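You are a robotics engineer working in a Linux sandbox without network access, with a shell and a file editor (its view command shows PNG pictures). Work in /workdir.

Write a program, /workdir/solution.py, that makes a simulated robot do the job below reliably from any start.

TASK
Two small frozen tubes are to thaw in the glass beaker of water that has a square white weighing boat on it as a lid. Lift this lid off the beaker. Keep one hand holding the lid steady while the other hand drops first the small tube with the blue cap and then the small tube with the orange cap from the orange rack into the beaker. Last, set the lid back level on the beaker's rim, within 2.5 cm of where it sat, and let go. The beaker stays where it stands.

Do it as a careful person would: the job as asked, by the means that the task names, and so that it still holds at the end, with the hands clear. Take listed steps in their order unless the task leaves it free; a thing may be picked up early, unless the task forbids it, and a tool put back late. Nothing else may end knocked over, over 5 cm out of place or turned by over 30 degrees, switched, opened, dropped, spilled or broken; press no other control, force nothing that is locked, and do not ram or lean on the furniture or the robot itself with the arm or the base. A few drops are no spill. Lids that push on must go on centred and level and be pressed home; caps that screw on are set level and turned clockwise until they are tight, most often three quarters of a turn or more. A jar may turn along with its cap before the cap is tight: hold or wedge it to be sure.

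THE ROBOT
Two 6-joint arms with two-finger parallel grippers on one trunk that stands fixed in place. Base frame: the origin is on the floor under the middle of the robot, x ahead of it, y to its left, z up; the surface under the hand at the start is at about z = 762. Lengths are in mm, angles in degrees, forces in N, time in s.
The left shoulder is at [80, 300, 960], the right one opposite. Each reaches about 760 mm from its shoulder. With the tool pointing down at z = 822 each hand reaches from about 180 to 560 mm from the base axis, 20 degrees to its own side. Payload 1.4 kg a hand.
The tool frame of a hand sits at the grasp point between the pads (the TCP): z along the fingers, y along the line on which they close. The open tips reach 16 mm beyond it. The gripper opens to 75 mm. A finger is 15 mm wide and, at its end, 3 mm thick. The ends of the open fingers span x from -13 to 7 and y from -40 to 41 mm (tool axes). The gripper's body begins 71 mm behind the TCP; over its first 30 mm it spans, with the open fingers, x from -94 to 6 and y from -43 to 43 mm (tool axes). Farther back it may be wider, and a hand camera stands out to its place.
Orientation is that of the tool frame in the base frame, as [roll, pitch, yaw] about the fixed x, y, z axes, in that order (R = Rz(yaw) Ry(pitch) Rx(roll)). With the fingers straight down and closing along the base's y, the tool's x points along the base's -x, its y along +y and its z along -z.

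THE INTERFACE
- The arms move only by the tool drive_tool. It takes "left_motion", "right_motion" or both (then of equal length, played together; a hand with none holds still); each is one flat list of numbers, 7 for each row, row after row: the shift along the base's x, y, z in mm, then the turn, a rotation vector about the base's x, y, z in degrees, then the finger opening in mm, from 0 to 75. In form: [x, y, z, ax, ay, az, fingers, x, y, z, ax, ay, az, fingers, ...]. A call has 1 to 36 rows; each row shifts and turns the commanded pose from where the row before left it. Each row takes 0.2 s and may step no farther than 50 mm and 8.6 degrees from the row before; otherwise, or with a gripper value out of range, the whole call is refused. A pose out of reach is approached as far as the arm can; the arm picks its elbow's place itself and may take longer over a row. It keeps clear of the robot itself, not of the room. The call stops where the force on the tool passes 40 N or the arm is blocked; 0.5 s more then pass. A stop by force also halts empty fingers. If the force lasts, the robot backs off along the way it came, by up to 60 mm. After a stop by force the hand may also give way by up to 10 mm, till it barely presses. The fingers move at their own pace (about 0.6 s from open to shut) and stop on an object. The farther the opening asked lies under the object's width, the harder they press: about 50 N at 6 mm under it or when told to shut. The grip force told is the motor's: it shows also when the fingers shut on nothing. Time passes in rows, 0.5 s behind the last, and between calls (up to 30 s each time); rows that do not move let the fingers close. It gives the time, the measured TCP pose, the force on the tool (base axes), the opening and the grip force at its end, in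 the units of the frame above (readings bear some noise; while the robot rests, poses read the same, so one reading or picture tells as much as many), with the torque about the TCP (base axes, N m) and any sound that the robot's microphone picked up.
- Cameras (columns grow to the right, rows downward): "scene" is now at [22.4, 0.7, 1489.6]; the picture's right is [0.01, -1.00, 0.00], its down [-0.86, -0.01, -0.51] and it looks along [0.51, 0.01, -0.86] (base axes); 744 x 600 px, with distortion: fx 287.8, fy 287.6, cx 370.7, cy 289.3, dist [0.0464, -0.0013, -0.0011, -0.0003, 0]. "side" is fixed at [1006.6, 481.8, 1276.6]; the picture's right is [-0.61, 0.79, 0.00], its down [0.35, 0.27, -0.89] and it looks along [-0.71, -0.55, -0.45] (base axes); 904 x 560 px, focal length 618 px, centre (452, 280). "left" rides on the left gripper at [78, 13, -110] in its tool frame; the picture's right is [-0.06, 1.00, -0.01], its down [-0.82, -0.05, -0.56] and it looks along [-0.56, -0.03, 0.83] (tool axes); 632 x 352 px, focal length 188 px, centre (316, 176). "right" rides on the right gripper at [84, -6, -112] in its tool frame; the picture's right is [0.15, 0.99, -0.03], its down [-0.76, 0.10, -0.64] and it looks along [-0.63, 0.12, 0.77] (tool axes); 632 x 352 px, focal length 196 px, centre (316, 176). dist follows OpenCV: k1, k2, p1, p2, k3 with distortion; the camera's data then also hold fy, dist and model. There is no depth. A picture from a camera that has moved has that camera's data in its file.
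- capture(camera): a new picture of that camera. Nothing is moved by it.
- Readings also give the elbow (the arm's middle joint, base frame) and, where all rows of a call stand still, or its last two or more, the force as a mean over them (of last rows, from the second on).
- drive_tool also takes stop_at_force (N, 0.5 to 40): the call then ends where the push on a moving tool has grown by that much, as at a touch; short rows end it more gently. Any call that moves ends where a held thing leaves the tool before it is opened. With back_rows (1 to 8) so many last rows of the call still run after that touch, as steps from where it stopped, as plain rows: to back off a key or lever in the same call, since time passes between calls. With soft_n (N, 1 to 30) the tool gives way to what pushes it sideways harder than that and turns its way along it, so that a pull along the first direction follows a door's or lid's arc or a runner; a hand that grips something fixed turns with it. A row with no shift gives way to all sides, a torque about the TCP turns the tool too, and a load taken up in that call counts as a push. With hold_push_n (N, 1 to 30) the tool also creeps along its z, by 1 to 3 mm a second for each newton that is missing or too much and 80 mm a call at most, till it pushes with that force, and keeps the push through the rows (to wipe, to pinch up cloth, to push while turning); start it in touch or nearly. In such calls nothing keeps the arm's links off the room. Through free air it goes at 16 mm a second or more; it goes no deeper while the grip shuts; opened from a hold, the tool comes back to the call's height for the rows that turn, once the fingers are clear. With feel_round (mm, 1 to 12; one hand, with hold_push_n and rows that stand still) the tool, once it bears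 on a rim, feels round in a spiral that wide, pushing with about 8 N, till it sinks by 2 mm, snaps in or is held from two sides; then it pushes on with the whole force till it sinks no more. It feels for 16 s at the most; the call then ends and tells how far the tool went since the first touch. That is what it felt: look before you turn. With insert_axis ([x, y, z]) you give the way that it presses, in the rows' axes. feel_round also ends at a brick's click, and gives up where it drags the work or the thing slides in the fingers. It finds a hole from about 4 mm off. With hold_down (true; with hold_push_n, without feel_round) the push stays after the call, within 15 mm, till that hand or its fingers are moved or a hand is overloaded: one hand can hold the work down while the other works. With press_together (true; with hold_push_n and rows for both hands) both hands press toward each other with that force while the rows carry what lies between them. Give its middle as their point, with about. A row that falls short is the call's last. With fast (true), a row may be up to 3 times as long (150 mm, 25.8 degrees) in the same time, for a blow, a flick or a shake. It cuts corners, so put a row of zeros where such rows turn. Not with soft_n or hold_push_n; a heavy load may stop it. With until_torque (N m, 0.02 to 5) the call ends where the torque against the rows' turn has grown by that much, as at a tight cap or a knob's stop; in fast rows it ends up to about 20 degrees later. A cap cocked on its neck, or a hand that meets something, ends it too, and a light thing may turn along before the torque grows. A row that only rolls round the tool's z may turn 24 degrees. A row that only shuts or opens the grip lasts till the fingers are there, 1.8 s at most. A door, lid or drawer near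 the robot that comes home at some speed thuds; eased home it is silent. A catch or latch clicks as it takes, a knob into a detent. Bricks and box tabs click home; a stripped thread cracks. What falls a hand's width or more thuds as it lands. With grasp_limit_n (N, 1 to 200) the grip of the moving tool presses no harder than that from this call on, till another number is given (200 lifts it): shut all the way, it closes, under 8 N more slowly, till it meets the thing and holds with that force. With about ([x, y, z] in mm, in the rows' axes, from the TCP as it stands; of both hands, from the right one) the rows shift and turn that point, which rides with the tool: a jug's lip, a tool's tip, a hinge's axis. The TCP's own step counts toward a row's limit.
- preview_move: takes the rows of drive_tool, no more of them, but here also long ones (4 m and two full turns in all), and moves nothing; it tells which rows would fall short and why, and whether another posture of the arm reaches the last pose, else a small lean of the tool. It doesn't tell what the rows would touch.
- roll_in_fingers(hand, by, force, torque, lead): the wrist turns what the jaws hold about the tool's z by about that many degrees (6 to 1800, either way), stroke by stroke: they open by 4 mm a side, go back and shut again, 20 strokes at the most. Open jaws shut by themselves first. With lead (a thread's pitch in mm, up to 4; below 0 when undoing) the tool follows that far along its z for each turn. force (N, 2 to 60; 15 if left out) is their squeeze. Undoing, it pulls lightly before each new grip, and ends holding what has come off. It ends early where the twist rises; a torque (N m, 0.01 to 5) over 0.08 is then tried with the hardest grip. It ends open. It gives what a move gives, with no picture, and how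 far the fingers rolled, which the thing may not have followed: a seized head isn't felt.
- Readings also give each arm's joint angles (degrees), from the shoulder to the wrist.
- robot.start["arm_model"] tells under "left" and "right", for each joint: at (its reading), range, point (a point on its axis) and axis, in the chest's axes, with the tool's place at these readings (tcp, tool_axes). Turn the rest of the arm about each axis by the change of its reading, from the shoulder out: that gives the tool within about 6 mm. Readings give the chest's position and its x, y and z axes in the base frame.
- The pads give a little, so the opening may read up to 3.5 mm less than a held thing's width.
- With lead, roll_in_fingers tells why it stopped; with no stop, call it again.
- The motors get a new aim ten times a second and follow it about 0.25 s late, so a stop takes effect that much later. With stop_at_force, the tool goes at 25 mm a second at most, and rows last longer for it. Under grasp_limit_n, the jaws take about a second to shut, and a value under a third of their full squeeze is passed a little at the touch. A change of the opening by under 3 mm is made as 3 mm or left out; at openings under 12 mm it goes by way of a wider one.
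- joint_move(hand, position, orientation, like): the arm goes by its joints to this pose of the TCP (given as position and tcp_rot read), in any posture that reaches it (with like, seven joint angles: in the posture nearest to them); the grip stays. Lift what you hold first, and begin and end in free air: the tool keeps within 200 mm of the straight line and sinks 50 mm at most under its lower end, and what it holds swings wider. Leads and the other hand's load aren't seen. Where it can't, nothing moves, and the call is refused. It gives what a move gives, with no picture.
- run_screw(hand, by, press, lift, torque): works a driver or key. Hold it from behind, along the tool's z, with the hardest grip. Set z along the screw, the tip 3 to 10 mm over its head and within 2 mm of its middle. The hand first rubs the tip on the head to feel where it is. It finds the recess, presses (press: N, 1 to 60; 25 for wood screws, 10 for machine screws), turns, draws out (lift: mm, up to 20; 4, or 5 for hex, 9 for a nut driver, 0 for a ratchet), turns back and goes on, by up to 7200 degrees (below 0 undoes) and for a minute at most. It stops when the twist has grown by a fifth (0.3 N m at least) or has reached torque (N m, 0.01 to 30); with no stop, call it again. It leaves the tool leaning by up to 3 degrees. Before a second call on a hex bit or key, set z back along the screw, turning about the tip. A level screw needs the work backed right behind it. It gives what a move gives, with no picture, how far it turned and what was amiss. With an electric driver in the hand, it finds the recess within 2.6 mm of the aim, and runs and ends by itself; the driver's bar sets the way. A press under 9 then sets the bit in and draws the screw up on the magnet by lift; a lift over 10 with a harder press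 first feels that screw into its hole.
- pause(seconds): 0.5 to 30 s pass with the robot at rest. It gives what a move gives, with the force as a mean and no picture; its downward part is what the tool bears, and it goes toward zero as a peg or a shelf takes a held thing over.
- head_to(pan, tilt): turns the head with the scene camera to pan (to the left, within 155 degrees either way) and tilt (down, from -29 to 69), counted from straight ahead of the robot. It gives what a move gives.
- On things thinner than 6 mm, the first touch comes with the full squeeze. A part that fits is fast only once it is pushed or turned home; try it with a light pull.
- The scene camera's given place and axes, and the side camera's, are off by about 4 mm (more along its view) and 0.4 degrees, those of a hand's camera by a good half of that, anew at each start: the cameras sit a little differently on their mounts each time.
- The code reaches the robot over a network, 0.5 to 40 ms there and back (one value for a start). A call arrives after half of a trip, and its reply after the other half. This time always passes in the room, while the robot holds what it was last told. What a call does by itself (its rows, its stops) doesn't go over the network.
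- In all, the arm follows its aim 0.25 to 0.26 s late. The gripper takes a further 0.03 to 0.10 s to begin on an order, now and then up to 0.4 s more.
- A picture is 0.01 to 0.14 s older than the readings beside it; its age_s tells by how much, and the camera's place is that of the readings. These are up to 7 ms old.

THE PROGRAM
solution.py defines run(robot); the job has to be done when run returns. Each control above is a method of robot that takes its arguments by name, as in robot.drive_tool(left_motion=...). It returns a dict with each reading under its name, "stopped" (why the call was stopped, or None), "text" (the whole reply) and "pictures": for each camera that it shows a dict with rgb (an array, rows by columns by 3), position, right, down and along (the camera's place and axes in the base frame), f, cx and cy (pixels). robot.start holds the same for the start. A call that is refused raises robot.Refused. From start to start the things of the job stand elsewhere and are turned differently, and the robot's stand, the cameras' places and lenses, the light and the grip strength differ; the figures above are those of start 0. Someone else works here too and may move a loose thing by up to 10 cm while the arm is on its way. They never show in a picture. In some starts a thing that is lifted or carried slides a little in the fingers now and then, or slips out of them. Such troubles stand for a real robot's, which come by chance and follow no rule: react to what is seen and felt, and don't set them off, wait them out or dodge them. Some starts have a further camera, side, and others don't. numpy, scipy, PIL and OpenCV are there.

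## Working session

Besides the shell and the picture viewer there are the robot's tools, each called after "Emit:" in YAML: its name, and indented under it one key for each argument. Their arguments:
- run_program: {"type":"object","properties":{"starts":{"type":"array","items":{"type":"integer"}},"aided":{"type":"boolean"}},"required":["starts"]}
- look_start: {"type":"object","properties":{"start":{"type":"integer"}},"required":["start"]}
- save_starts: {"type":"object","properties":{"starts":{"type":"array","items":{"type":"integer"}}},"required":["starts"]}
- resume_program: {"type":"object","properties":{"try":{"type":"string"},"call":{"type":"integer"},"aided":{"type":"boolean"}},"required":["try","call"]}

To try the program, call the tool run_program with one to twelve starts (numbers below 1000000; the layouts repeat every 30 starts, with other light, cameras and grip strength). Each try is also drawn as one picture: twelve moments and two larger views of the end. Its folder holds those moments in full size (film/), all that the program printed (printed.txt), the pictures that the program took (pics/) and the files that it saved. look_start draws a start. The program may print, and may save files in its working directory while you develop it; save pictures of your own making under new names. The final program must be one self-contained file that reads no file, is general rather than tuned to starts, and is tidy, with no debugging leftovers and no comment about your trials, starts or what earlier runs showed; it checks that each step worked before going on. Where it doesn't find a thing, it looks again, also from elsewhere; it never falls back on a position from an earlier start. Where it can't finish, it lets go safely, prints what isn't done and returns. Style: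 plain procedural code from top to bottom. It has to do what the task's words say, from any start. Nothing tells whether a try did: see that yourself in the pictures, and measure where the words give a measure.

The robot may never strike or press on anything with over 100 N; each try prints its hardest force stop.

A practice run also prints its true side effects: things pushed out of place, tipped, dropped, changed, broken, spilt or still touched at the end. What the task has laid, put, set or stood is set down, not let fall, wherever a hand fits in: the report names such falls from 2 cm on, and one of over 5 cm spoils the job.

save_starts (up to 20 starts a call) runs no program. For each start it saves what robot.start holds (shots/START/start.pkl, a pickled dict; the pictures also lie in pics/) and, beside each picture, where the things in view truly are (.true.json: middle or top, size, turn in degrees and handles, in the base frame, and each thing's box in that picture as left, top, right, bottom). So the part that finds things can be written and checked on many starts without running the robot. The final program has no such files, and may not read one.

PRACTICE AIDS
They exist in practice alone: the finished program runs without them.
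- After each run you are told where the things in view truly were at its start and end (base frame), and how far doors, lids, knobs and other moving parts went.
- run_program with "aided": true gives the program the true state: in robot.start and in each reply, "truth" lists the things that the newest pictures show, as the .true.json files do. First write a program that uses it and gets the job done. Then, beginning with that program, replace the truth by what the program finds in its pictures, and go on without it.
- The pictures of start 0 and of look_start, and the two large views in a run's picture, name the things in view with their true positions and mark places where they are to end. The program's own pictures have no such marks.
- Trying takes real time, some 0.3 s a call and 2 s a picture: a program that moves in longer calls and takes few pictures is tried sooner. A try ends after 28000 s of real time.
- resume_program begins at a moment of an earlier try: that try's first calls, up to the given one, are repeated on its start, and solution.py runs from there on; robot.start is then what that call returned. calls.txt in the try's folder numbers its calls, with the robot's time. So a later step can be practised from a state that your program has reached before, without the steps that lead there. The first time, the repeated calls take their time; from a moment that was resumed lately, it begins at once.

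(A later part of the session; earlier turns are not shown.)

```bash
cd /workdir && ls && wc -l src/*.py && cat src/a_geometry.py src/b_vision.py
```

```text
an1.py
an10.py
an11.py
an12.py
an13.py
an2.py
an3.py
an4.py
an5.py
an6.py
an7.py
an8.py
an9.py
build.sh
clean.py
exp1.py
exp2.py
exp_head.py
inj.sh
inject.py
kin.py
lib_dev.py
pics
runs
scan.py
shots
show.py
sol_v.py
solution.py
src
src_v1
start0
t_scene.py
tr.py
v
vis.py
  122 src/a_geometry.py
  289 src/b_vision.py
  153 src/c_motion.py
  113 src/d_looking.py
  190 src/e_planning.py
  260 src/f_job.py
   50 src/z_dev.py
 1177 total
"""Lift the lid off the beaker, drop the blue and the orange tube in, and put the lid back.

The head camera finds the things roughly. Each hand then measures its own target by fitting the
thing's outline to the pictures of its camera, which also tells how the hand is truly turned.
Lengths are in mm. A pose is a pair (position, rotation matrix) in the base frame.
"""
import itertools

import cv2
import numpy as np
from scipy import ndimage
from scipy.spatial.distance import cdist
from scipy.spatial.transform import Rotation

LID_HAND, TUBE_HAND = "right", "left"
UP = np.array([0.0, 0.0, 1.0])
BENCH_Z = 762.0                      # rough; the cameras measure the true heights
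JOINTS = [0, 1, 3, 4, 5, 6]          # the joint readings that move

# The lid's frame is at the middle of its rim, the rack's on its top face, the beaker's at its mouth.
LID_HALF, LID_CORNER, LID_DEPTH, LID_FOOT = 40.0, 11.5, 20.0, 30.0
LID_SLOPE = 22.0
BEAKER_RADIUS, BEAKER_HEIGHT = 34.0, 90.0
WATER_RADIUS, WATER_FOOT, WATER_TOP = 32.0, -85.0, -46.0
RACK_HALF = np.array([76.0, 40.0, 13.0])
RACK_SLOTS = np.array([(x, y, 0.0) for y in (-24, 0, 24) for x in range(-60, 61, 24)])
HOLE_RADIUS, CAP_RADIUS = 6.0, 6.5
CAP_OVER_RACK, CAP_OVER_FOOT = 22.0, 44.0   # a tube's frame is at the middle of its cap
TUBE_MIDDLE = np.array([0.0, 0.0, -20.0])

SQUEEZE = 15.0                       # N
LID_GAP, TUBE_GAP = (1.0, 6.0), (7.0, 15.0)   # finger openings that tell of a good hold
LIFT = 30.0                          # the lid is carried this high over its seat
ATTEMPTS = 10


class Setback(Exception):
    """A step did not work out; the job goes on with a new look at how things stand."""


# ---------------------------------------------------------------- geometry

def unit(vector):
    return vector / np.maximum(np.linalg.norm(vector, axis=-1, keepdims=True), 1e-9)


def flat(vector):
    return np.asarray(vector) * [1.0, 1.0, 0.0]


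def turn(degrees):
    """Rotation matrix of a rotation vector."""
    return cv2.Rodrigues(np.radians(np.asarray(degrees, float)))[0]


def turn_of(matrix):
    return Rotation.from_matrix(matrix).as_rotvec(degrees=True)


def yaw(degrees):
    return turn(UP * degrees)


def heading_of(vector):
    return np.degrees(np.arctan2(vector[1], vector[0]))


def tilt_of(matrix):
    return np.degrees(np.arccos(np.clip(matrix[2, 2], -1, 1)))


def placed(pose, points):
    return np.asarray(points, float) @ pose[1].T + pose[0]


def shifted(pose, shift):
    return pose[0] + shift, pose[1]


def composed(frame, pose):
    return placed(frame, pose[0]), frame[1] @ pose[1]


def relative(frame, pose):
    return (pose[0] - frame[0]) @ frame[1], frame[1].T @ pose[1]


def distance(first, second):
    return np.linalg.norm(first - second, axis=-1)


def cheapest(options):
    """Of (cost, item) pairs the item that costs least, or None."""
    return min(options, key=lambda option: option[0])[1] if options else None


def circle(count):
    angles = np.arange(count) * 2 * np.pi / count
    return np.stack([np.cos(angles), np.sin(angles), np.zeros(count)], axis=1)


def cylinder(radius, low, high):
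    """Points on an upright cylinder."""
    return np.vstack([circle(12) * radius + z * UP for z in np.linspace(low, high, 3)])


def tool_turn(heading, pitch):
    """Fingers down, then pitched forward along the heading, closing level."""
    return yaw(heading) @ turn([0, -pitch, 0]) @ np.diag([-1.0, 1.0, -1.0])


def gripper_parts(opening):
    """Corner points of the gripper's convex parts, in the tool frame."""
    sections = [(16, -3, 5, 3), (-10, -14, 7, 9), (-45, -40, 7, 19), (-71, -90, 7, 32)]
    parts = [np.array(list(itertools.product((-94, 6), (-50, 50), (-71, -100))), float)]
    for side in (-1, 1):
        rings = [[(x, side * (opening / 2 + y), z) for x in (back, front) for y in (0, thick)]
                 for z, back, front, thick in sections]
        parts += [np.array(near + far, float) for near, far in zip(rings, rings[1:])]
    return parts


# ---------------------------------------------------------------- cameras

def make_view(picture):
    """Camera data with the picture balanced so that white things are near (1, 1, 1)."""
    rgb = picture["rgb"].astype(np.float32)
    pixels = rgb[::2, ::2].reshape(-1, 3)
    top = pixels.max(axis=1)
    greys = pixels[(pixels.min(axis=1) > 0.7 * top) & (top > 70) & (top < 245)]
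    if len(greys) > 200:
        rgb *= greys.mean() / greys.mean(axis=0)
    rgb /= max(np.percentile(rgb.min(axis=2), 98), 90.0)
    return {"rgb": rgb, "position": np.array(picture["position"], float),
            "axes": np.array([picture["right"], picture["down"], picture["along"]], float),
            "focal": np.array([picture["f"], picture.get("fy", picture["f"])]),
            "centre": np.array([picture["cx"], picture["cy"]]) - 0.5,
            "dist": picture.get("dist"), "hidden": np.zeros(rgb.shape[:2], np.uint8), "tool": None}


def twisted(view, twist):
    """The view of a hand that is turned by this rotation vector (tool axes) about its TCP."""
    if view["tool"] is None:
        return view
    tcp, axes = view["tool"]
    rotation = turn(axes @ twist)
    return dict(view, position=tcp + rotation @ (view["position"] - tcp),
                axes=view["axes"] @ rotation.T, tool=(tcp, rotation @ axes))


def project(view, points):
    local = (points - view["position"]) @ view["axes"].T
    depth = np.maximum(local[..., 2], 1.0)
    x, y = local[..., 0] / depth, local[..., 1] / depth
    if view["dist"] is not None:
        k1, k2, p1, p2, k3 = view["dist"]
        r2 = np.minimum(x * x + y * y, 2.5)
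        gain = 1 + r2 * (k1 + r2 * (k2 + r2 * k3))
        x, y = (x * gain + 2 * p1 * x * y + p2 * (r2 + 2 * x * x),
                y * gain + p1 * (r2 + 2 * y * y) + 2 * p2 * x * y)
    return np.stack([x, y], axis=-1) * view["focal"] + view["centre"]


def sample(image, pixels):
    if image.ndim == 3:
        return np.stack([sample(image[..., k], pixels) for k in range(3)], axis=-1)
    return ndimage.map_coordinates(image, [pixels[..., 1], pixels[..., 0]], order=1, mode="nearest")


def in_sight(view, pixels):
    return ndimage.map_coordinates(view["hidden"], [pixels[..., 1], pixels[..., 0]], order=0, cval=1) == 0


def hull_mask(view, points):
    mask = np.zeros(view["hidden"].shape, np.uint8)
    pixels = np.round(np.clip(project(view, points), -3000, 3000) * 8).astype(np.int32)
    return cv2.fillConvexPoly(mask, cv2.convexHull(pixels), 1, shift=3)


def colours_within(view, points):
    return view["rgb"][hull_mask(view, points) > view["hidden"]]


def plane_grid(centre, radius, step):
    ticks = np.arange(-radius, radius + step / 2, step)
    x, y = np.meshgrid(ticks, ticks)
    return np.stack([x, y, 0 * x], axis=-1) + centre


def whiteness(rgb):
    return np.minimum(rgb.min(axis=-1), 1.15) ** 2


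def paleness(rgb):
    return np.minimum(rgb.min(axis=-1), 0.8)


def orangeness(rgb):
    red, green, blue = np.moveaxis(rgb, -1, 0)
    chroma = np.maximum(red - blue, 0)
    hue = (green - blue) / (chroma + 0.02)
    return chroma * np.clip((0.36 - np.abs(hue - 0.42)) / 0.12, 0, 1)


def tint(rgb, colour):
    """How much of a cap's colour shows: near 1 for the bare cap, a third or more under water."""
    amount = orangeness(rgb) if colour == "orange" else 3.5 * (rgb[..., 2] - rgb[..., :2].max(axis=-1))
    return np.clip(amount / (rgb.max(axis=-1) + 0.15), 0, 1)


def brilliance(rgb, colour):
    return tint(rgb, colour) * rgb.max(axis=-1)


# ---------------------------------------------------------------- outlines of the things
# Each gives, in the thing's frame and as seen from eye, points on its edges, the edges' directions
# and the directions from bright to dark. pixel is the size of a pixel at the thing.

def lid_outline(eye, pixel):
    straight = LID_HALF - LID_CORNER
    arc = circle(16)[1:4]
    side = np.vstack([[(LID_HALF, y, 0) for y in np.linspace(-straight, straight, 13)],
                      arc * LID_CORNER + [straight, straight, 0]])
    facing = np.vstack([[(1, 0, 0)] * 13, arc])
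    points = np.vstack([side @ yaw(angle).T for angle in (0, 90, 180, 270)])
    outward = np.vstack([facing @ yaw(angle).T for angle in (0, 90, 180, 270)])
    along = np.cross(UP, outward)
    # Where only a sliver of the outer wall shows, it blurs into the rim's edge.
    wall = (LID_FOOT - LID_HALF) * outward - LID_DEPTH * UP
    shown = (wall * unit(np.cross(along, eye - points))).sum(axis=1) / pixel
    return points + wall * np.where(shown > 0, np.clip(0.4 - 0.1 * shown, 0, 1), 0)[:, None], along, outward


def box_outline(eye, pixel):
    axes, middle = np.eye(3), -RACK_HALF[2] * UP
    edges = []
    for k, a, b in itertools.product(range(3), (-1, 1), (-1, 1)):
        first, second = a * axes[k - 1], b * axes[k - 2]
        if ((eye - middle) @ first > RACK_HALF[k - 1]) != ((eye - middle) @ second > RACK_HALF[k - 2]):
            edges += [(middle + (first + second) * RACK_HALF + t * axes[k], axes[k], first + second)
                      for t in np.arange(3 - RACK_HALF[k], RACK_HALF[k] - 2, 4)]
    return np.swapaxes(edges, 0, 1)


def rack_outline(eye, pixel):
    holes = [(slot + HOLE_RADIUS * out, np.cross(UP, out), -out) for slot in RACK_SLOTS for out in circle(6)]
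    return np.concatenate([box_outline(eye, pixel), np.swapaxes(holes, 0, 1)], axis=1)


def beaker_outline(eye, pixel):
    """The glass hardly shows, so this is the outline of its pale filling."""
    edges = [(WATER_RADIUS * out + (WATER_FOOT if out @ eye > WATER_RADIUS else WATER_TOP) * UP, np.cross(UP, out), out)
             for out in circle(40)]
    grazing = np.degrees(np.arccos(min(WATER_RADIUS / np.linalg.norm(flat(eye)), 1)))
    for out in (yaw(grazing) @ unit(flat(eye)), yaw(-grazing) @ unit(flat(eye))):
        edges += [(WATER_RADIUS * out + z * UP, UP, out) for z in np.linspace(WATER_FOOT + 4, WATER_TOP - 4, 7)]
    return np.swapaxes(edges, 0, 1)


# period: the turn after which it looks the same. heights: where its frame may lie over the bench.
# viewing: how far under its frame a hand has to see it, and from how high. by_head, by_hand: the least fit.
LID = {"name": "lid", "shade": whiteness, "coarse": lid_outline, "fine": lid_outline, "period": 90,
       "heights": (110, 80, 50, 20), "viewing": (0, 65), "by_head": 0.8, "by_hand": 0.62}
RACK = {"name": "rack", "shade": orangeness, "coarse": box_outline, "fine": rack_outline, "period": 180,
        "heights": (26,), "viewing": (26, 112), "by_head": 0.6, "by_hand": 0.45}
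BEAKER = {"name": "beaker", "shade": paleness, "coarse": beaker_outline, "fine": beaker_outline, "period": 1,
          "heights": (90,), "viewing": (90, 75), "by_head": 0.7, "by_hand": 0.35}


# ---------------------------------------------------------------- finding the things

def outline_in(view, outline, pose):
    eye = (view["position"] - pose[0]) @ pose[1]
    return outline(eye, np.linalg.norm(eye) / view["focal"][0])


def trace_edges(view, shade, outline, pose, reach):
    """Looks across each visible point of the outline for a step from bright to dark."""
    points, along, outward = outline_in(view, outline, pose)
    pixels = project(view, placed(pose, points))
    normals = unit(project(view, placed(pose, points + 0.5 * along)) - pixels)[:, ::-1] * [1, -1]
    outside = project(view, placed(pose, points + 0.5 * outward)) - pixels
    normals *= np.sign((normals * outside).sum(axis=1))[:, None]
    keep = in_sight(view, pixels + 2 * normals) & in_sight(view, pixels - 2 * normals)
    points, pixels, normals = points[keep], pixels[keep], normals[keep]
    steps = np.arange(-reach - 1, reach + 1.1, 0.5)
    profiles = sample(shade, pixels[:, None] + normals[:, None] * steps[:, None])
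    drops, steps = profiles[:, :-4] - profiles[:, 4:], steps[2:-2]
    best = np.clip(np.argmax(drops * (1 - 0.4 * (steps / reach) ** 2), axis=1), 1, len(steps) - 2)
    before, peak, after = (drops[np.arange(len(best)), best + k] for k in (-1, 0, 1))
    offsets = steps[best] + np.clip((before - after) / np.minimum(before - 2 * peak + after, -1e-6) / 4, -0.5, 0.5)
    return points, pixels + normals * offsets[:, None], normals, peak, offsets


def fit_thing(view, shade, thing, guess, leeway, twist_cov):
    """Fits the thing's pose and the hand's twist to the picture.

    leeway holds how far the guess may be off: x, y, z in mm, then turns about them in degrees.
    """
    prior = np.zeros((9, 9))
    prior[:6, :6] = np.diag(1 / np.square(np.array(leeway, float)))
    prior[6:, 6:] = np.linalg.inv(twist_cov)

    def state(x):
        return twisted(view, x[6:]), (guess[0] + x[:3], turn(x[3:6]) @ guess[1])

    def pixels_of(x, points):
        seen_from, pose = state(x)
        return project(seen_from, placed(pose, points))

    x = np.zeros(9)
    per_mm = view["focal"][0] / np.linalg.norm(view["position"] - guess[0])
    for span in (12, 9, 6, 4, 3, 2, 2, 2):
        reach = max(2.0, round(span * per_mm))
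        seen_from, pose = state(x)
        outline = thing["fine" if span < 4 and per_mm > 0.55 else "coarse"]
        points, found, normals, contrast, offsets = trace_edges(seen_from, shade, outline, pose, reach)
        if len(points) < 16:
            return None
        strong = max(np.percentile(contrast, 75), 0.12)
        trust = np.clip(1.5 * contrast / strong, 0, 1) ** 2 * 300 / len(points) / reach ** 2
        for _ in range(4):
            pixels = pixels_of(x, points)
            misses = ((pixels - found) * normals).sum(axis=1)
            slopes = np.array([((pixels_of(x + d, points) - pixels) * normals).sum(axis=1) / 0.02
                               for d in 0.02 * np.eye(9)])
            weighted = slopes * trust / (1 + (3 * misses / reach) ** 2)
            information = weighted @ slopes.T + prior
            x = x - np.linalg.solve(information, weighted @ misses + prior @ x)
    score = np.mean((np.abs(offsets) < 1.2) & (contrast > 0.25 * strong)) - 0.005 * x @ prior @ x
    return {"pose": state(x)[1], "twist": x[6:], "twist_cov": np.linalg.inv(information)[6:, 6:], "score": score}


def rough_places(view, shade, thing, centre, radius):
    """Upright poses around centre at which the picture is bright inside the outline and dark outside."""
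    step, half = 3.0, 45
    grid = plane_grid(centre, radius + 90, step)
    pixels = project(view, grid)
    visible = in_sight(view, pixels).astype(np.float32)
    top_view = sample(shade, pixels) * visible
    angles, scores = np.arange(0, thing["period"], 7.5), []
    for angle in angles:
        pose = centre, yaw(angle)
        rays = placed(pose, outline_in(view, thing["coarse"], pose)[0]) - view["position"]
        on_plane = view["position"] - centre + rays * (centre[2] - view["position"][2]) / rays[:, 2:]
        corners = cv2.convexHull(np.round(on_plane[:, :2] / step + half).astype(np.int32))
        shape = cv2.fillConvexPoly(np.zeros((2 * half + 1,) * 2, np.float32), corners, 1.0)
        inside = cv2.erode(shape, np.ones((3, 3)))
        around = cv2.dilate(shape, cv2.getStructuringElement(cv2.MORPH_ELLIPSE, (9, 9))) - shape
        within, without = (cv2.filter2D(top_view, -1, area) / np.maximum(cv2.filter2D(visible, -1, area), area.sum() / 2)
                           for area in (inside, around))
        scores.append(within - without)
    best = np.max(scores, axis=0) * (np.linalg.norm(grid - centre, axis=2) <= radius)
    places = []
    for _ in range(4):
        cell = np.unravel_index(best.argmax(), best.shape)
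        if best[cell] > 0.12:
            places.append((best[cell], (grid[cell], yaw(angles[np.argmax(scores, axis=0)[cell]]))))
        best[np.linalg.norm(grid - grid[cell], axis=2) < 30] = 0
    return places


def search(view, thing, centres, radius, twist_cov, height_leeway, tilt_leeway=0.5):
    """The best fit of the thing within radius of one of the centres, or None."""
    shade, enough = thing["shade"](view["rgb"]), thing["by_head" if view["tool"] is None else "by_hand"]
    fits = []
    for centre in centres:
        for contrast, guess in rough_places(view, shade, thing, centre, radius):
            fit = fit_thing(view, shade, thing, guess, (25, 25, height_leeway, tilt_leeway, tilt_leeway, 15), twist_cov)
            if fit and fit["score"] > enough:
                fits.append((-fit["score"] - contrast, fit))
    return cheapest(fits)


def read_rack(view, rack):
    """The caps that stand in the rack, as (place, colour)."""
    caps, view = [], dict(view, hidden=view["hidden"].copy())
    for cap in sorted(placed(rack, RACK_SLOTS + CAP_OVER_RACK * UP), key=lambda p: distance(p, view["position"])):
        top = hull_mask(view, cap + cylinder(CAP_RADIUS, -4.5, 4.5))
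        body = colours_within(dict(view, hidden=view["hidden"] | top), cap + cylinder(4.0, -19, -6))
        core = colours_within(view, cap + cylinder(4.5, -3, 3))
        if len(body) > 3 and len(core) > 3 and np.mean(body.min(axis=1) > 0.55 * body.max(axis=1)) > 0.6:
            caps.append((cap, np.median(core, axis=0)))
            view["hidden"] |= hull_mask(view, cap + cylinder(CAP_RADIUS + 1, -CAP_OVER_RACK, 5.5))
    return caps


def lying_tube(view, colour, centre, radius):
    """The pose of a tube that lies at the height of centre and within radius of it, or None."""
    grid, patch = plane_grid(centre, radius + 48, 1.5), plane_grid(np.zeros(3), 48, 1.5)
    pixels = project(view, grid)
    rgb = sample(view["rgb"], pixels) * in_sight(view, pixels)[..., None]
    coloured, pale, options = brilliance(rgb, colour), paleness(rgb), []
    for heading in range(0, 360, 6):
        along, across = patch @ yaw(heading)[:, 0], np.abs(patch @ yaw(heading)[:, 1])
        cap = (np.abs(along) < 4) & (across < 5)
        body, beside = ((np.abs(along + 24) < 18) & (np.abs(across - out) < half) for out, half in ((0, 4), (11, 2.5)))
        score = np.maximum(cv2.filter2D(pale, -1, body / body.sum() - beside / beside.sum()), 0)
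        score *= cv2.filter2D(coloured, -1, cap / cap.sum()) * (distance(grid, centre) < radius)
        if score.max() > 0.04:
            place = grid[np.unravel_index(score.argmax(), score.shape)]
            options.append((-score.max(), (place, yaw(heading) @ turn([0, 90, 0]))))
    return cheapest(options)


def shows_cap_in_water(view, beaker, colour):
    colours = colours_within(view, beaker + cylinder(WATER_RADIUS, WATER_FOOT, WATER_TOP))
    pixel = distance(beaker + WATER_TOP * UP, view["position"]) / view["focal"][0]
    return np.sum(tint(colours, colour) > 0.28) >= max(20 / pixel ** 2, 2)
```

```bash
cd /workdir && cat src/c_motion.py src/d_looking.py
```

```text
# ---------------------------------------------------------------- the arms

def read_pose(reading, hand):
    return (np.array(reading[hand + "_position"], float),
            Rotation.from_euler("xyz", reading[hand + "_tcp_rot"], degrees=True).as_matrix())


def make_arm(start, hand):
    """The arm's model, and what is learnt about it on the way."""
    model, chest = start["arm_model"][hand], np.array(start["chest position"])
    pose = read_pose(start, hand)
    friction = np.array([0.2, 0.75, 0.5, 0.45, 0.3, 0.3])
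    picture = start["pictures"][hand]
    low, high = np.array(model["range"])[JOINTS].T
    return {"name": hand, "at": np.array(model["at"])[JOINTS],
            "low": low + [2, 2, 22, 2, 2, 2], "high": high - 2,   # the elbow keeps short of being stretched
            "points": np.array(model["point"])[JOINTS] + chest, "axes": unit(np.array(model["axis"])[JOINTS]),
            "tool": (np.array(model["tcp"]) + chest, turn(turn_of(np.array(model["tool_axes"]).T))),
            "camera": ((picture["position"] - pose[0]) @ pose[1],
                       np.array([picture["right"], picture["down"], picture["along"]]) @ pose[1]),
            "field": np.array([picture["cx"], picture["cy"]]) / picture["f"],
            "aim": pose,                               # the commanded pose
            "lead": np.array([-friction, friction]),   # how far a joint's command must lead, each way
            "opening": 75.0,
            "load": None,                              # the held thing's pose in the tool frame
            "twist": np.zeros(3), "twist_cov": 9.0 * np.eye(3),   # true against read turn of the tool
            "seen": {},                                # the things' poses by this hand's camera
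            "offset": np.zeros(3)}                     # a place by this hand's camera less that by the head's


def forward(arm, joints):
    """The tool's pose, and the joints' places and axes."""
    frame, points, axes = (np.zeros(3), np.eye(3)), [], []
    for point, axis, angle in zip(arm["points"], arm["axes"], joints - arm["at"]):
        points.append(placed(frame, point))
        axes.append(frame[1] @ axis)
        rotation = turn(axis * angle)
        frame = placed(frame, point - rotation @ point), frame[1] @ rotation
    return (placed(frame, arm["tool"][0]), frame[1] @ arm["tool"][1]), np.array(points), np.array(axes)


def solve(arm, pose, joints):
    """Joint angles that come nearest to the pose, and by how much they miss it."""
    wanted, joints = pose[1] @ turn(-arm["twist"]), np.clip(joints, arm["low"], arm["high"])
    for _ in range(30):
        (position, rotation), points, axes = forward(arm, joints)
        miss = np.r_[pose[0] - position, 200 * np.radians(turn_of(wanted @ rotation.T))]
        if np.linalg.norm(miss) < 0.05:
            break
        slopes = np.hstack([np.cross(axes, position - points), 200 * axes])
        for _ in range(3):
            step = np.degrees(np.linalg.solve(slopes @ slopes.T + 25 * np.eye(6), slopes @ miss))
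            slopes[np.where(step < 0, joints <= arm["low"], joints >= arm["high"])] = 0
        if np.abs(step).max() < 0.005:
            break
        joints = np.clip(joints + step * min(1, 20 / np.abs(step).max()), arm["low"], arm["high"])
    return joints, np.linalg.norm(miss)


def room_in_joints(arm, pose):
    """Degrees left to the nearest joint limit or to a stretched elbow; below 0 out of reach."""
    joints, miss = solve(arm, pose, np.array([0.0, 35, 80, 25, 90, 0]))
    if miss > 0.5:
        return -1.0
    return min((joints - arm["low"] - [0, 0, 8, 0, 0, 0]).min(), (arm["high"] - joints).min())


def hand_pose(rig, arm):
    position, rotation = read_pose(rig["reading"], arm["name"])
    return position, rotation @ turn(arm["twist"])


def hand_joints(rig, arm):
    return np.array(rig["reading"][arm["name"] + "_joint angles"])[JOINTS]


def finger_gap(rig, arm):
    return rig["reading"][arm["name"] + "_width"]


def holds(rig, arm):
    if finger_gap(rig, arm) < LID_GAP[0]:
        arm["load"] = None
    return arm["load"] is not None


def drive(rig, arm, aims):
    """Commands these poses, one a row."""
    rows, last = [], arm["aim"]
    for aim in aims:
        shift, spin = aim[0] - last[0], turn_of(aim[1] @ last[1].T)
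        count = int(max(np.linalg.norm(shift) / 48, np.linalg.norm(spin) / 8.3)) + 1
        rows += [[*shift / count, *spin / count, arm["opening"]]] * count
        last = aim
    for first in range(0, len(rows), 36):
        motion = {arm["name"] + "_motion": np.ravel(rows[first:first + 36]).tolist()}
        rig["reading"] = rig["robot"].drive_tool(grasp_limit_n=SQUEEZE, **motion)
        if rig["reading"]["stopped"]:
            arm["aim"] = read_pose(rig["reading"], arm["name"])
            raise Setback(rig["reading"]["stopped"])
    arm["aim"] = last
    if arm["load"] and not holds(rig, arm):
        raise Setback(f"the {arm['name']} hand lost what it held")


def move(rig, arm, poses, step=25.0):
    """Goes straight from pose to pose by step a row, leading each joint by its friction."""
    corners = [hand_pose(rig, arm)] + list(poses)
    legs = [(b[0] - a[0], turn_of(b[1] @ a[1].T)) for a, b in zip(corners, corners[1:])]
    marks = np.cumsum([0] + [max(np.linalg.norm(shift), 5 * np.linalg.norm(spin), 0.01) for shift, spin in legs])
    count = int(marks[-1] / step) + 3
    pace = np.minimum(np.minimum(np.arange(count) + 1, count - np.arange(count)), 3)
    joints, push, aims = hand_joints(rig, arm), np.zeros(6), []
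    middle, half = arm["lead"].mean(axis=0), (arm["lead"][1] - arm["lead"][0]) / 2
    for along in np.interp(np.cumsum(pace) / pace.sum() * marks[-1], marks, np.arange(len(marks))):
        k = min(int(along), len(legs) - 1)
        pose = corners[k][0] + (along - k) * legs[k][0], turn((along - k) * legs[k][1]) @ corners[k][1]
        following, miss = solve(arm, pose, joints)
        if miss > 25:
            raise Setback(f"the way of the {arm['name']} hand leads out of its reach")
        push, joints = np.clip(push + (following - joints) / 0.25, -1, 1), following
        aims.append(forward(arm, joints + middle + push * half)[0])
    drive(rig, arm, aims + aims[-1:] + [forward(arm, joints + middle)[0]])
    short = np.clip(joints - hand_joints(rig, arm), -1, 1)
    arm["lead"] = np.clip(arm["lead"] + 0.4 * short * [push < -0.99, push > 0.99], [[-2], [0]], [[0], [2]])


def settle(rig, arm, pose, within=2.0, step=8.0):
    """Goes to the pose and corrects until the readings agree with it."""
    for slack in np.arange(0, 2.5, 0.4):
        move(rig, arm, [pose], step)
        miss = distance(hand_pose(rig, arm)[0], pose[0])
        if miss < within + slack:
            return
        if miss > within + 6 and slack > 0.5:
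            raise Setback(f"the {arm['name']} hand stays {miss:.0f} mm from where it should go")


def set_fingers(rig, arm, opening):
    arm["opening"], arm["load"] = opening, None
    drive(rig, arm, [arm["aim"]] * 3)


def grip(rig, arm, pose, gap):
    """Shuts the fingers on the thing at this pose."""
    opening = arm["opening"]
    set_fingers(rig, arm, 0.0)
    if not gap[0] < finger_gap(rig, arm) < gap[1]:
        set_fingers(rig, arm, opening)
        raise Setback(f"the {arm['name']} hand got no good hold")
    arm["load"] = relative(hand_pose(rig, arm), pose)


# ---------------------------------------------------------------- looking

def head_view(rig, pan=0, tilt=54):
    if rig["head"] != (pan, tilt):
        rig["reading"], rig["head"] = rig["robot"].head_to(pan=pan, tilt=tilt), (pan, tilt)
    return make_view(rig["robot"].capture(camera="scene")["pictures"]["scene"])


def hand_view(rig, arm):
    view = make_view(rig["robot"].capture(camera=arm["name"])["pictures"][arm["name"]])
    view["tool"] = read_pose(rig["reading"], arm["name"])
    for part in gripper_parts(finger_gap(rig, arm)):
        view["hidden"] |= hull_mask(view, placed(view["tool"], part))
    view["hidden"] = cv2.dilate(view["hidden"], np.ones((5, 5)))
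    return twisted(view, arm["twist"])


def survey(rig, thing):
    """Finds the thing with the head's camera, at first anywhere, later on around its last place."""
    last = rig["seen"].get(thing["name"])
    centre, radius = (flat(last[0]), 330 if thing is LID else 150) if last else (np.array([540.0, 0, 0]), 480)
    heights = thing["heights"] if last else thing["heights"][:1]
    for pan, tilt in ((0, 54), (20, 50), (-20, 50)):
        view = head_view(rig, pan, tilt)
        fit = search(view, thing, [centre + (BENCH_Z + height) * UP for height in heights], radius, np.eye(3), 0.1)
        if fit:
            rig["seen"][thing["name"]] = fit["pose"][0], yaw(heading_of(fit["pose"][1][:, 0]))
            rig["missing"].discard(thing["name"])
            for arm in (rig["holder"], rig["dropper"]):
                arm["seen"].pop(thing["name"], None)
            return
    raise Setback(f"the {thing['name']} is nowhere to be seen")


def over_rack(rack, place):
    return np.all(np.abs((place - rack[0]) @ rack[1])[:2] < RACK_HALF[:2])


def spot_fallen_tube(rig, colour):
    """Looks with the head for a tube that lies where nothing lay at first."""
    view, rack = head_view(rig), rig["seen"]["rack"]
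    changed = cv2.blur(np.abs(view["rgb"] - rig["overview"]["rgb"]).max(axis=2), (2, 2)) > 0.15
    view["hidden"] = 1 - cv2.dilate(changed.astype(np.uint8), np.ones((7, 7)))
    view["hidden"] |= hull_mask(view, rig["seen"]["beaker"][0] + cylinder(BEAKER_RADIUS, WATER_FOOT, WATER_TOP))
    tube = lying_tube(view, colour, rack[0] + CAP_RADIUS * UP, 100)
    if tube and over_rack(rack, placed(tube, TUBE_MIDDLE)):
        return tube
    between = flat(rack[0] + rig["seen"]["beaker"][0]) / 2
    return lying_tube(view, colour, between + (BENCH_Z + CAP_RADIUS) * UP, 380)


def known_pose(rig, arm, thing):
    return arm["seen"].get(thing["name"]) or shifted(rig["seen"][thing["name"]], arm["offset"])


def note_fit(rig, arm, thing, fit):
    """Takes what a hand's camera has measured for the thing's pose and the hand's twist."""
    if fit is None:
        rig["missing"].add(thing["name"])
        raise Setback(f"the {arm['name']} hand does not see the {thing['name']}")
    expected, (place, rotation) = known_pose(rig, arm, thing), fit["pose"]
    periods = round(heading_of((expected[1].T @ rotation)[:, 0]) / thing["period"])
    rotation = rotation @ yaw(-periods * thing["period"])
    if tilt_of(rotation) < 4:
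        rotation = yaw(heading_of(rotation[:, 0]))
    if not arm["offset"].any() and distance(place, expected[0]) < 40:
        arm["offset"] = place - expected[0]
    if thing is not BEAKER:
        arm["twist"], arm["twist_cov"] = arm["twist"] + fit["twist"], fit["twist_cov"] + 0.1 * np.eye(3)
    arm["seen"][thing["name"]] = place, rotation
    return place, rotation


def measure(rig, arm, thing, view):
    """Finds a standing thing in a hand's view. Gives its pose, and the view as the hand is truly turned."""
    centres = [known_pose(rig, arm, thing)[0]]
    if thing is BEAKER:
        fit = search(view, thing, centres, 35, 0.02 * np.eye(3), 1.5)
    elif thing is LID and "lid" in rig["touched"]:
        fit = search(view, thing, centres, 70, arm["twist_cov"], 15, 10)
    else:
        fit = search(view, thing, centres, 125, arm["twist_cov"], 8)
    return note_fit(rig, arm, thing, fit), twisted(view, fit["twist"])


def track(rig, arm, thing, leeway):
    """Measures the thing again from closer by. Gives None if it is no longer there."""
    view, expected = hand_view(rig, arm), known_pose(rig, arm, thing)
    tilt_leeway = 2.0 if tilt_of(expected[1]) > 1 else 0.5
    fit = fit_thing(view, thing["shade"](view["rgb"]), thing, expected,
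                    (leeway, leeway, 2.5, tilt_leeway, tilt_leeway, 1), arm["twist_cov"])
    if fit is None or fit["score"] < thing["by_hand"]:
        return None
    rival = search(view, thing, [expected[0]], 60, arm["twist_cov"], 2.5)
    if rival and rival["score"] > fit["score"] and distance(rival["pose"][0], fit["pose"][0]) > 15:
        return None
    return note_fit(rig, arm, thing, fit)


def look_at_held_lid(rig, arm):
    """Measures how the lid lies in the fingers. Gives the view with the lid blotted out."""
    view = hand_view(rig, arm)
    shade, fits = whiteness(view["rgb"]), []
    for slip in (0, -12, 12, -25, 25, -40, 40):
        guess = composed(view["tool"], composed((np.zeros(3), turn([0, slip, 0])), arm["load"]))
        fit = fit_thing(view, shade, LID, guess, (3, 3, 3, 3, 3, 3), 1e-4 * np.eye(3))
        if fit and fit["score"] > LID["by_hand"]:
            fits.append((0.05 * (slip != 0) - fit["score"], relative(view["tool"], fit["pose"])))
    arm["load"] = cheapest(fits) or arm["load"]
    view["hidden"] |= hull_mask(view, placed(composed(view["tool"], arm["load"]), 1.06 * lid_points()))
    return view
```

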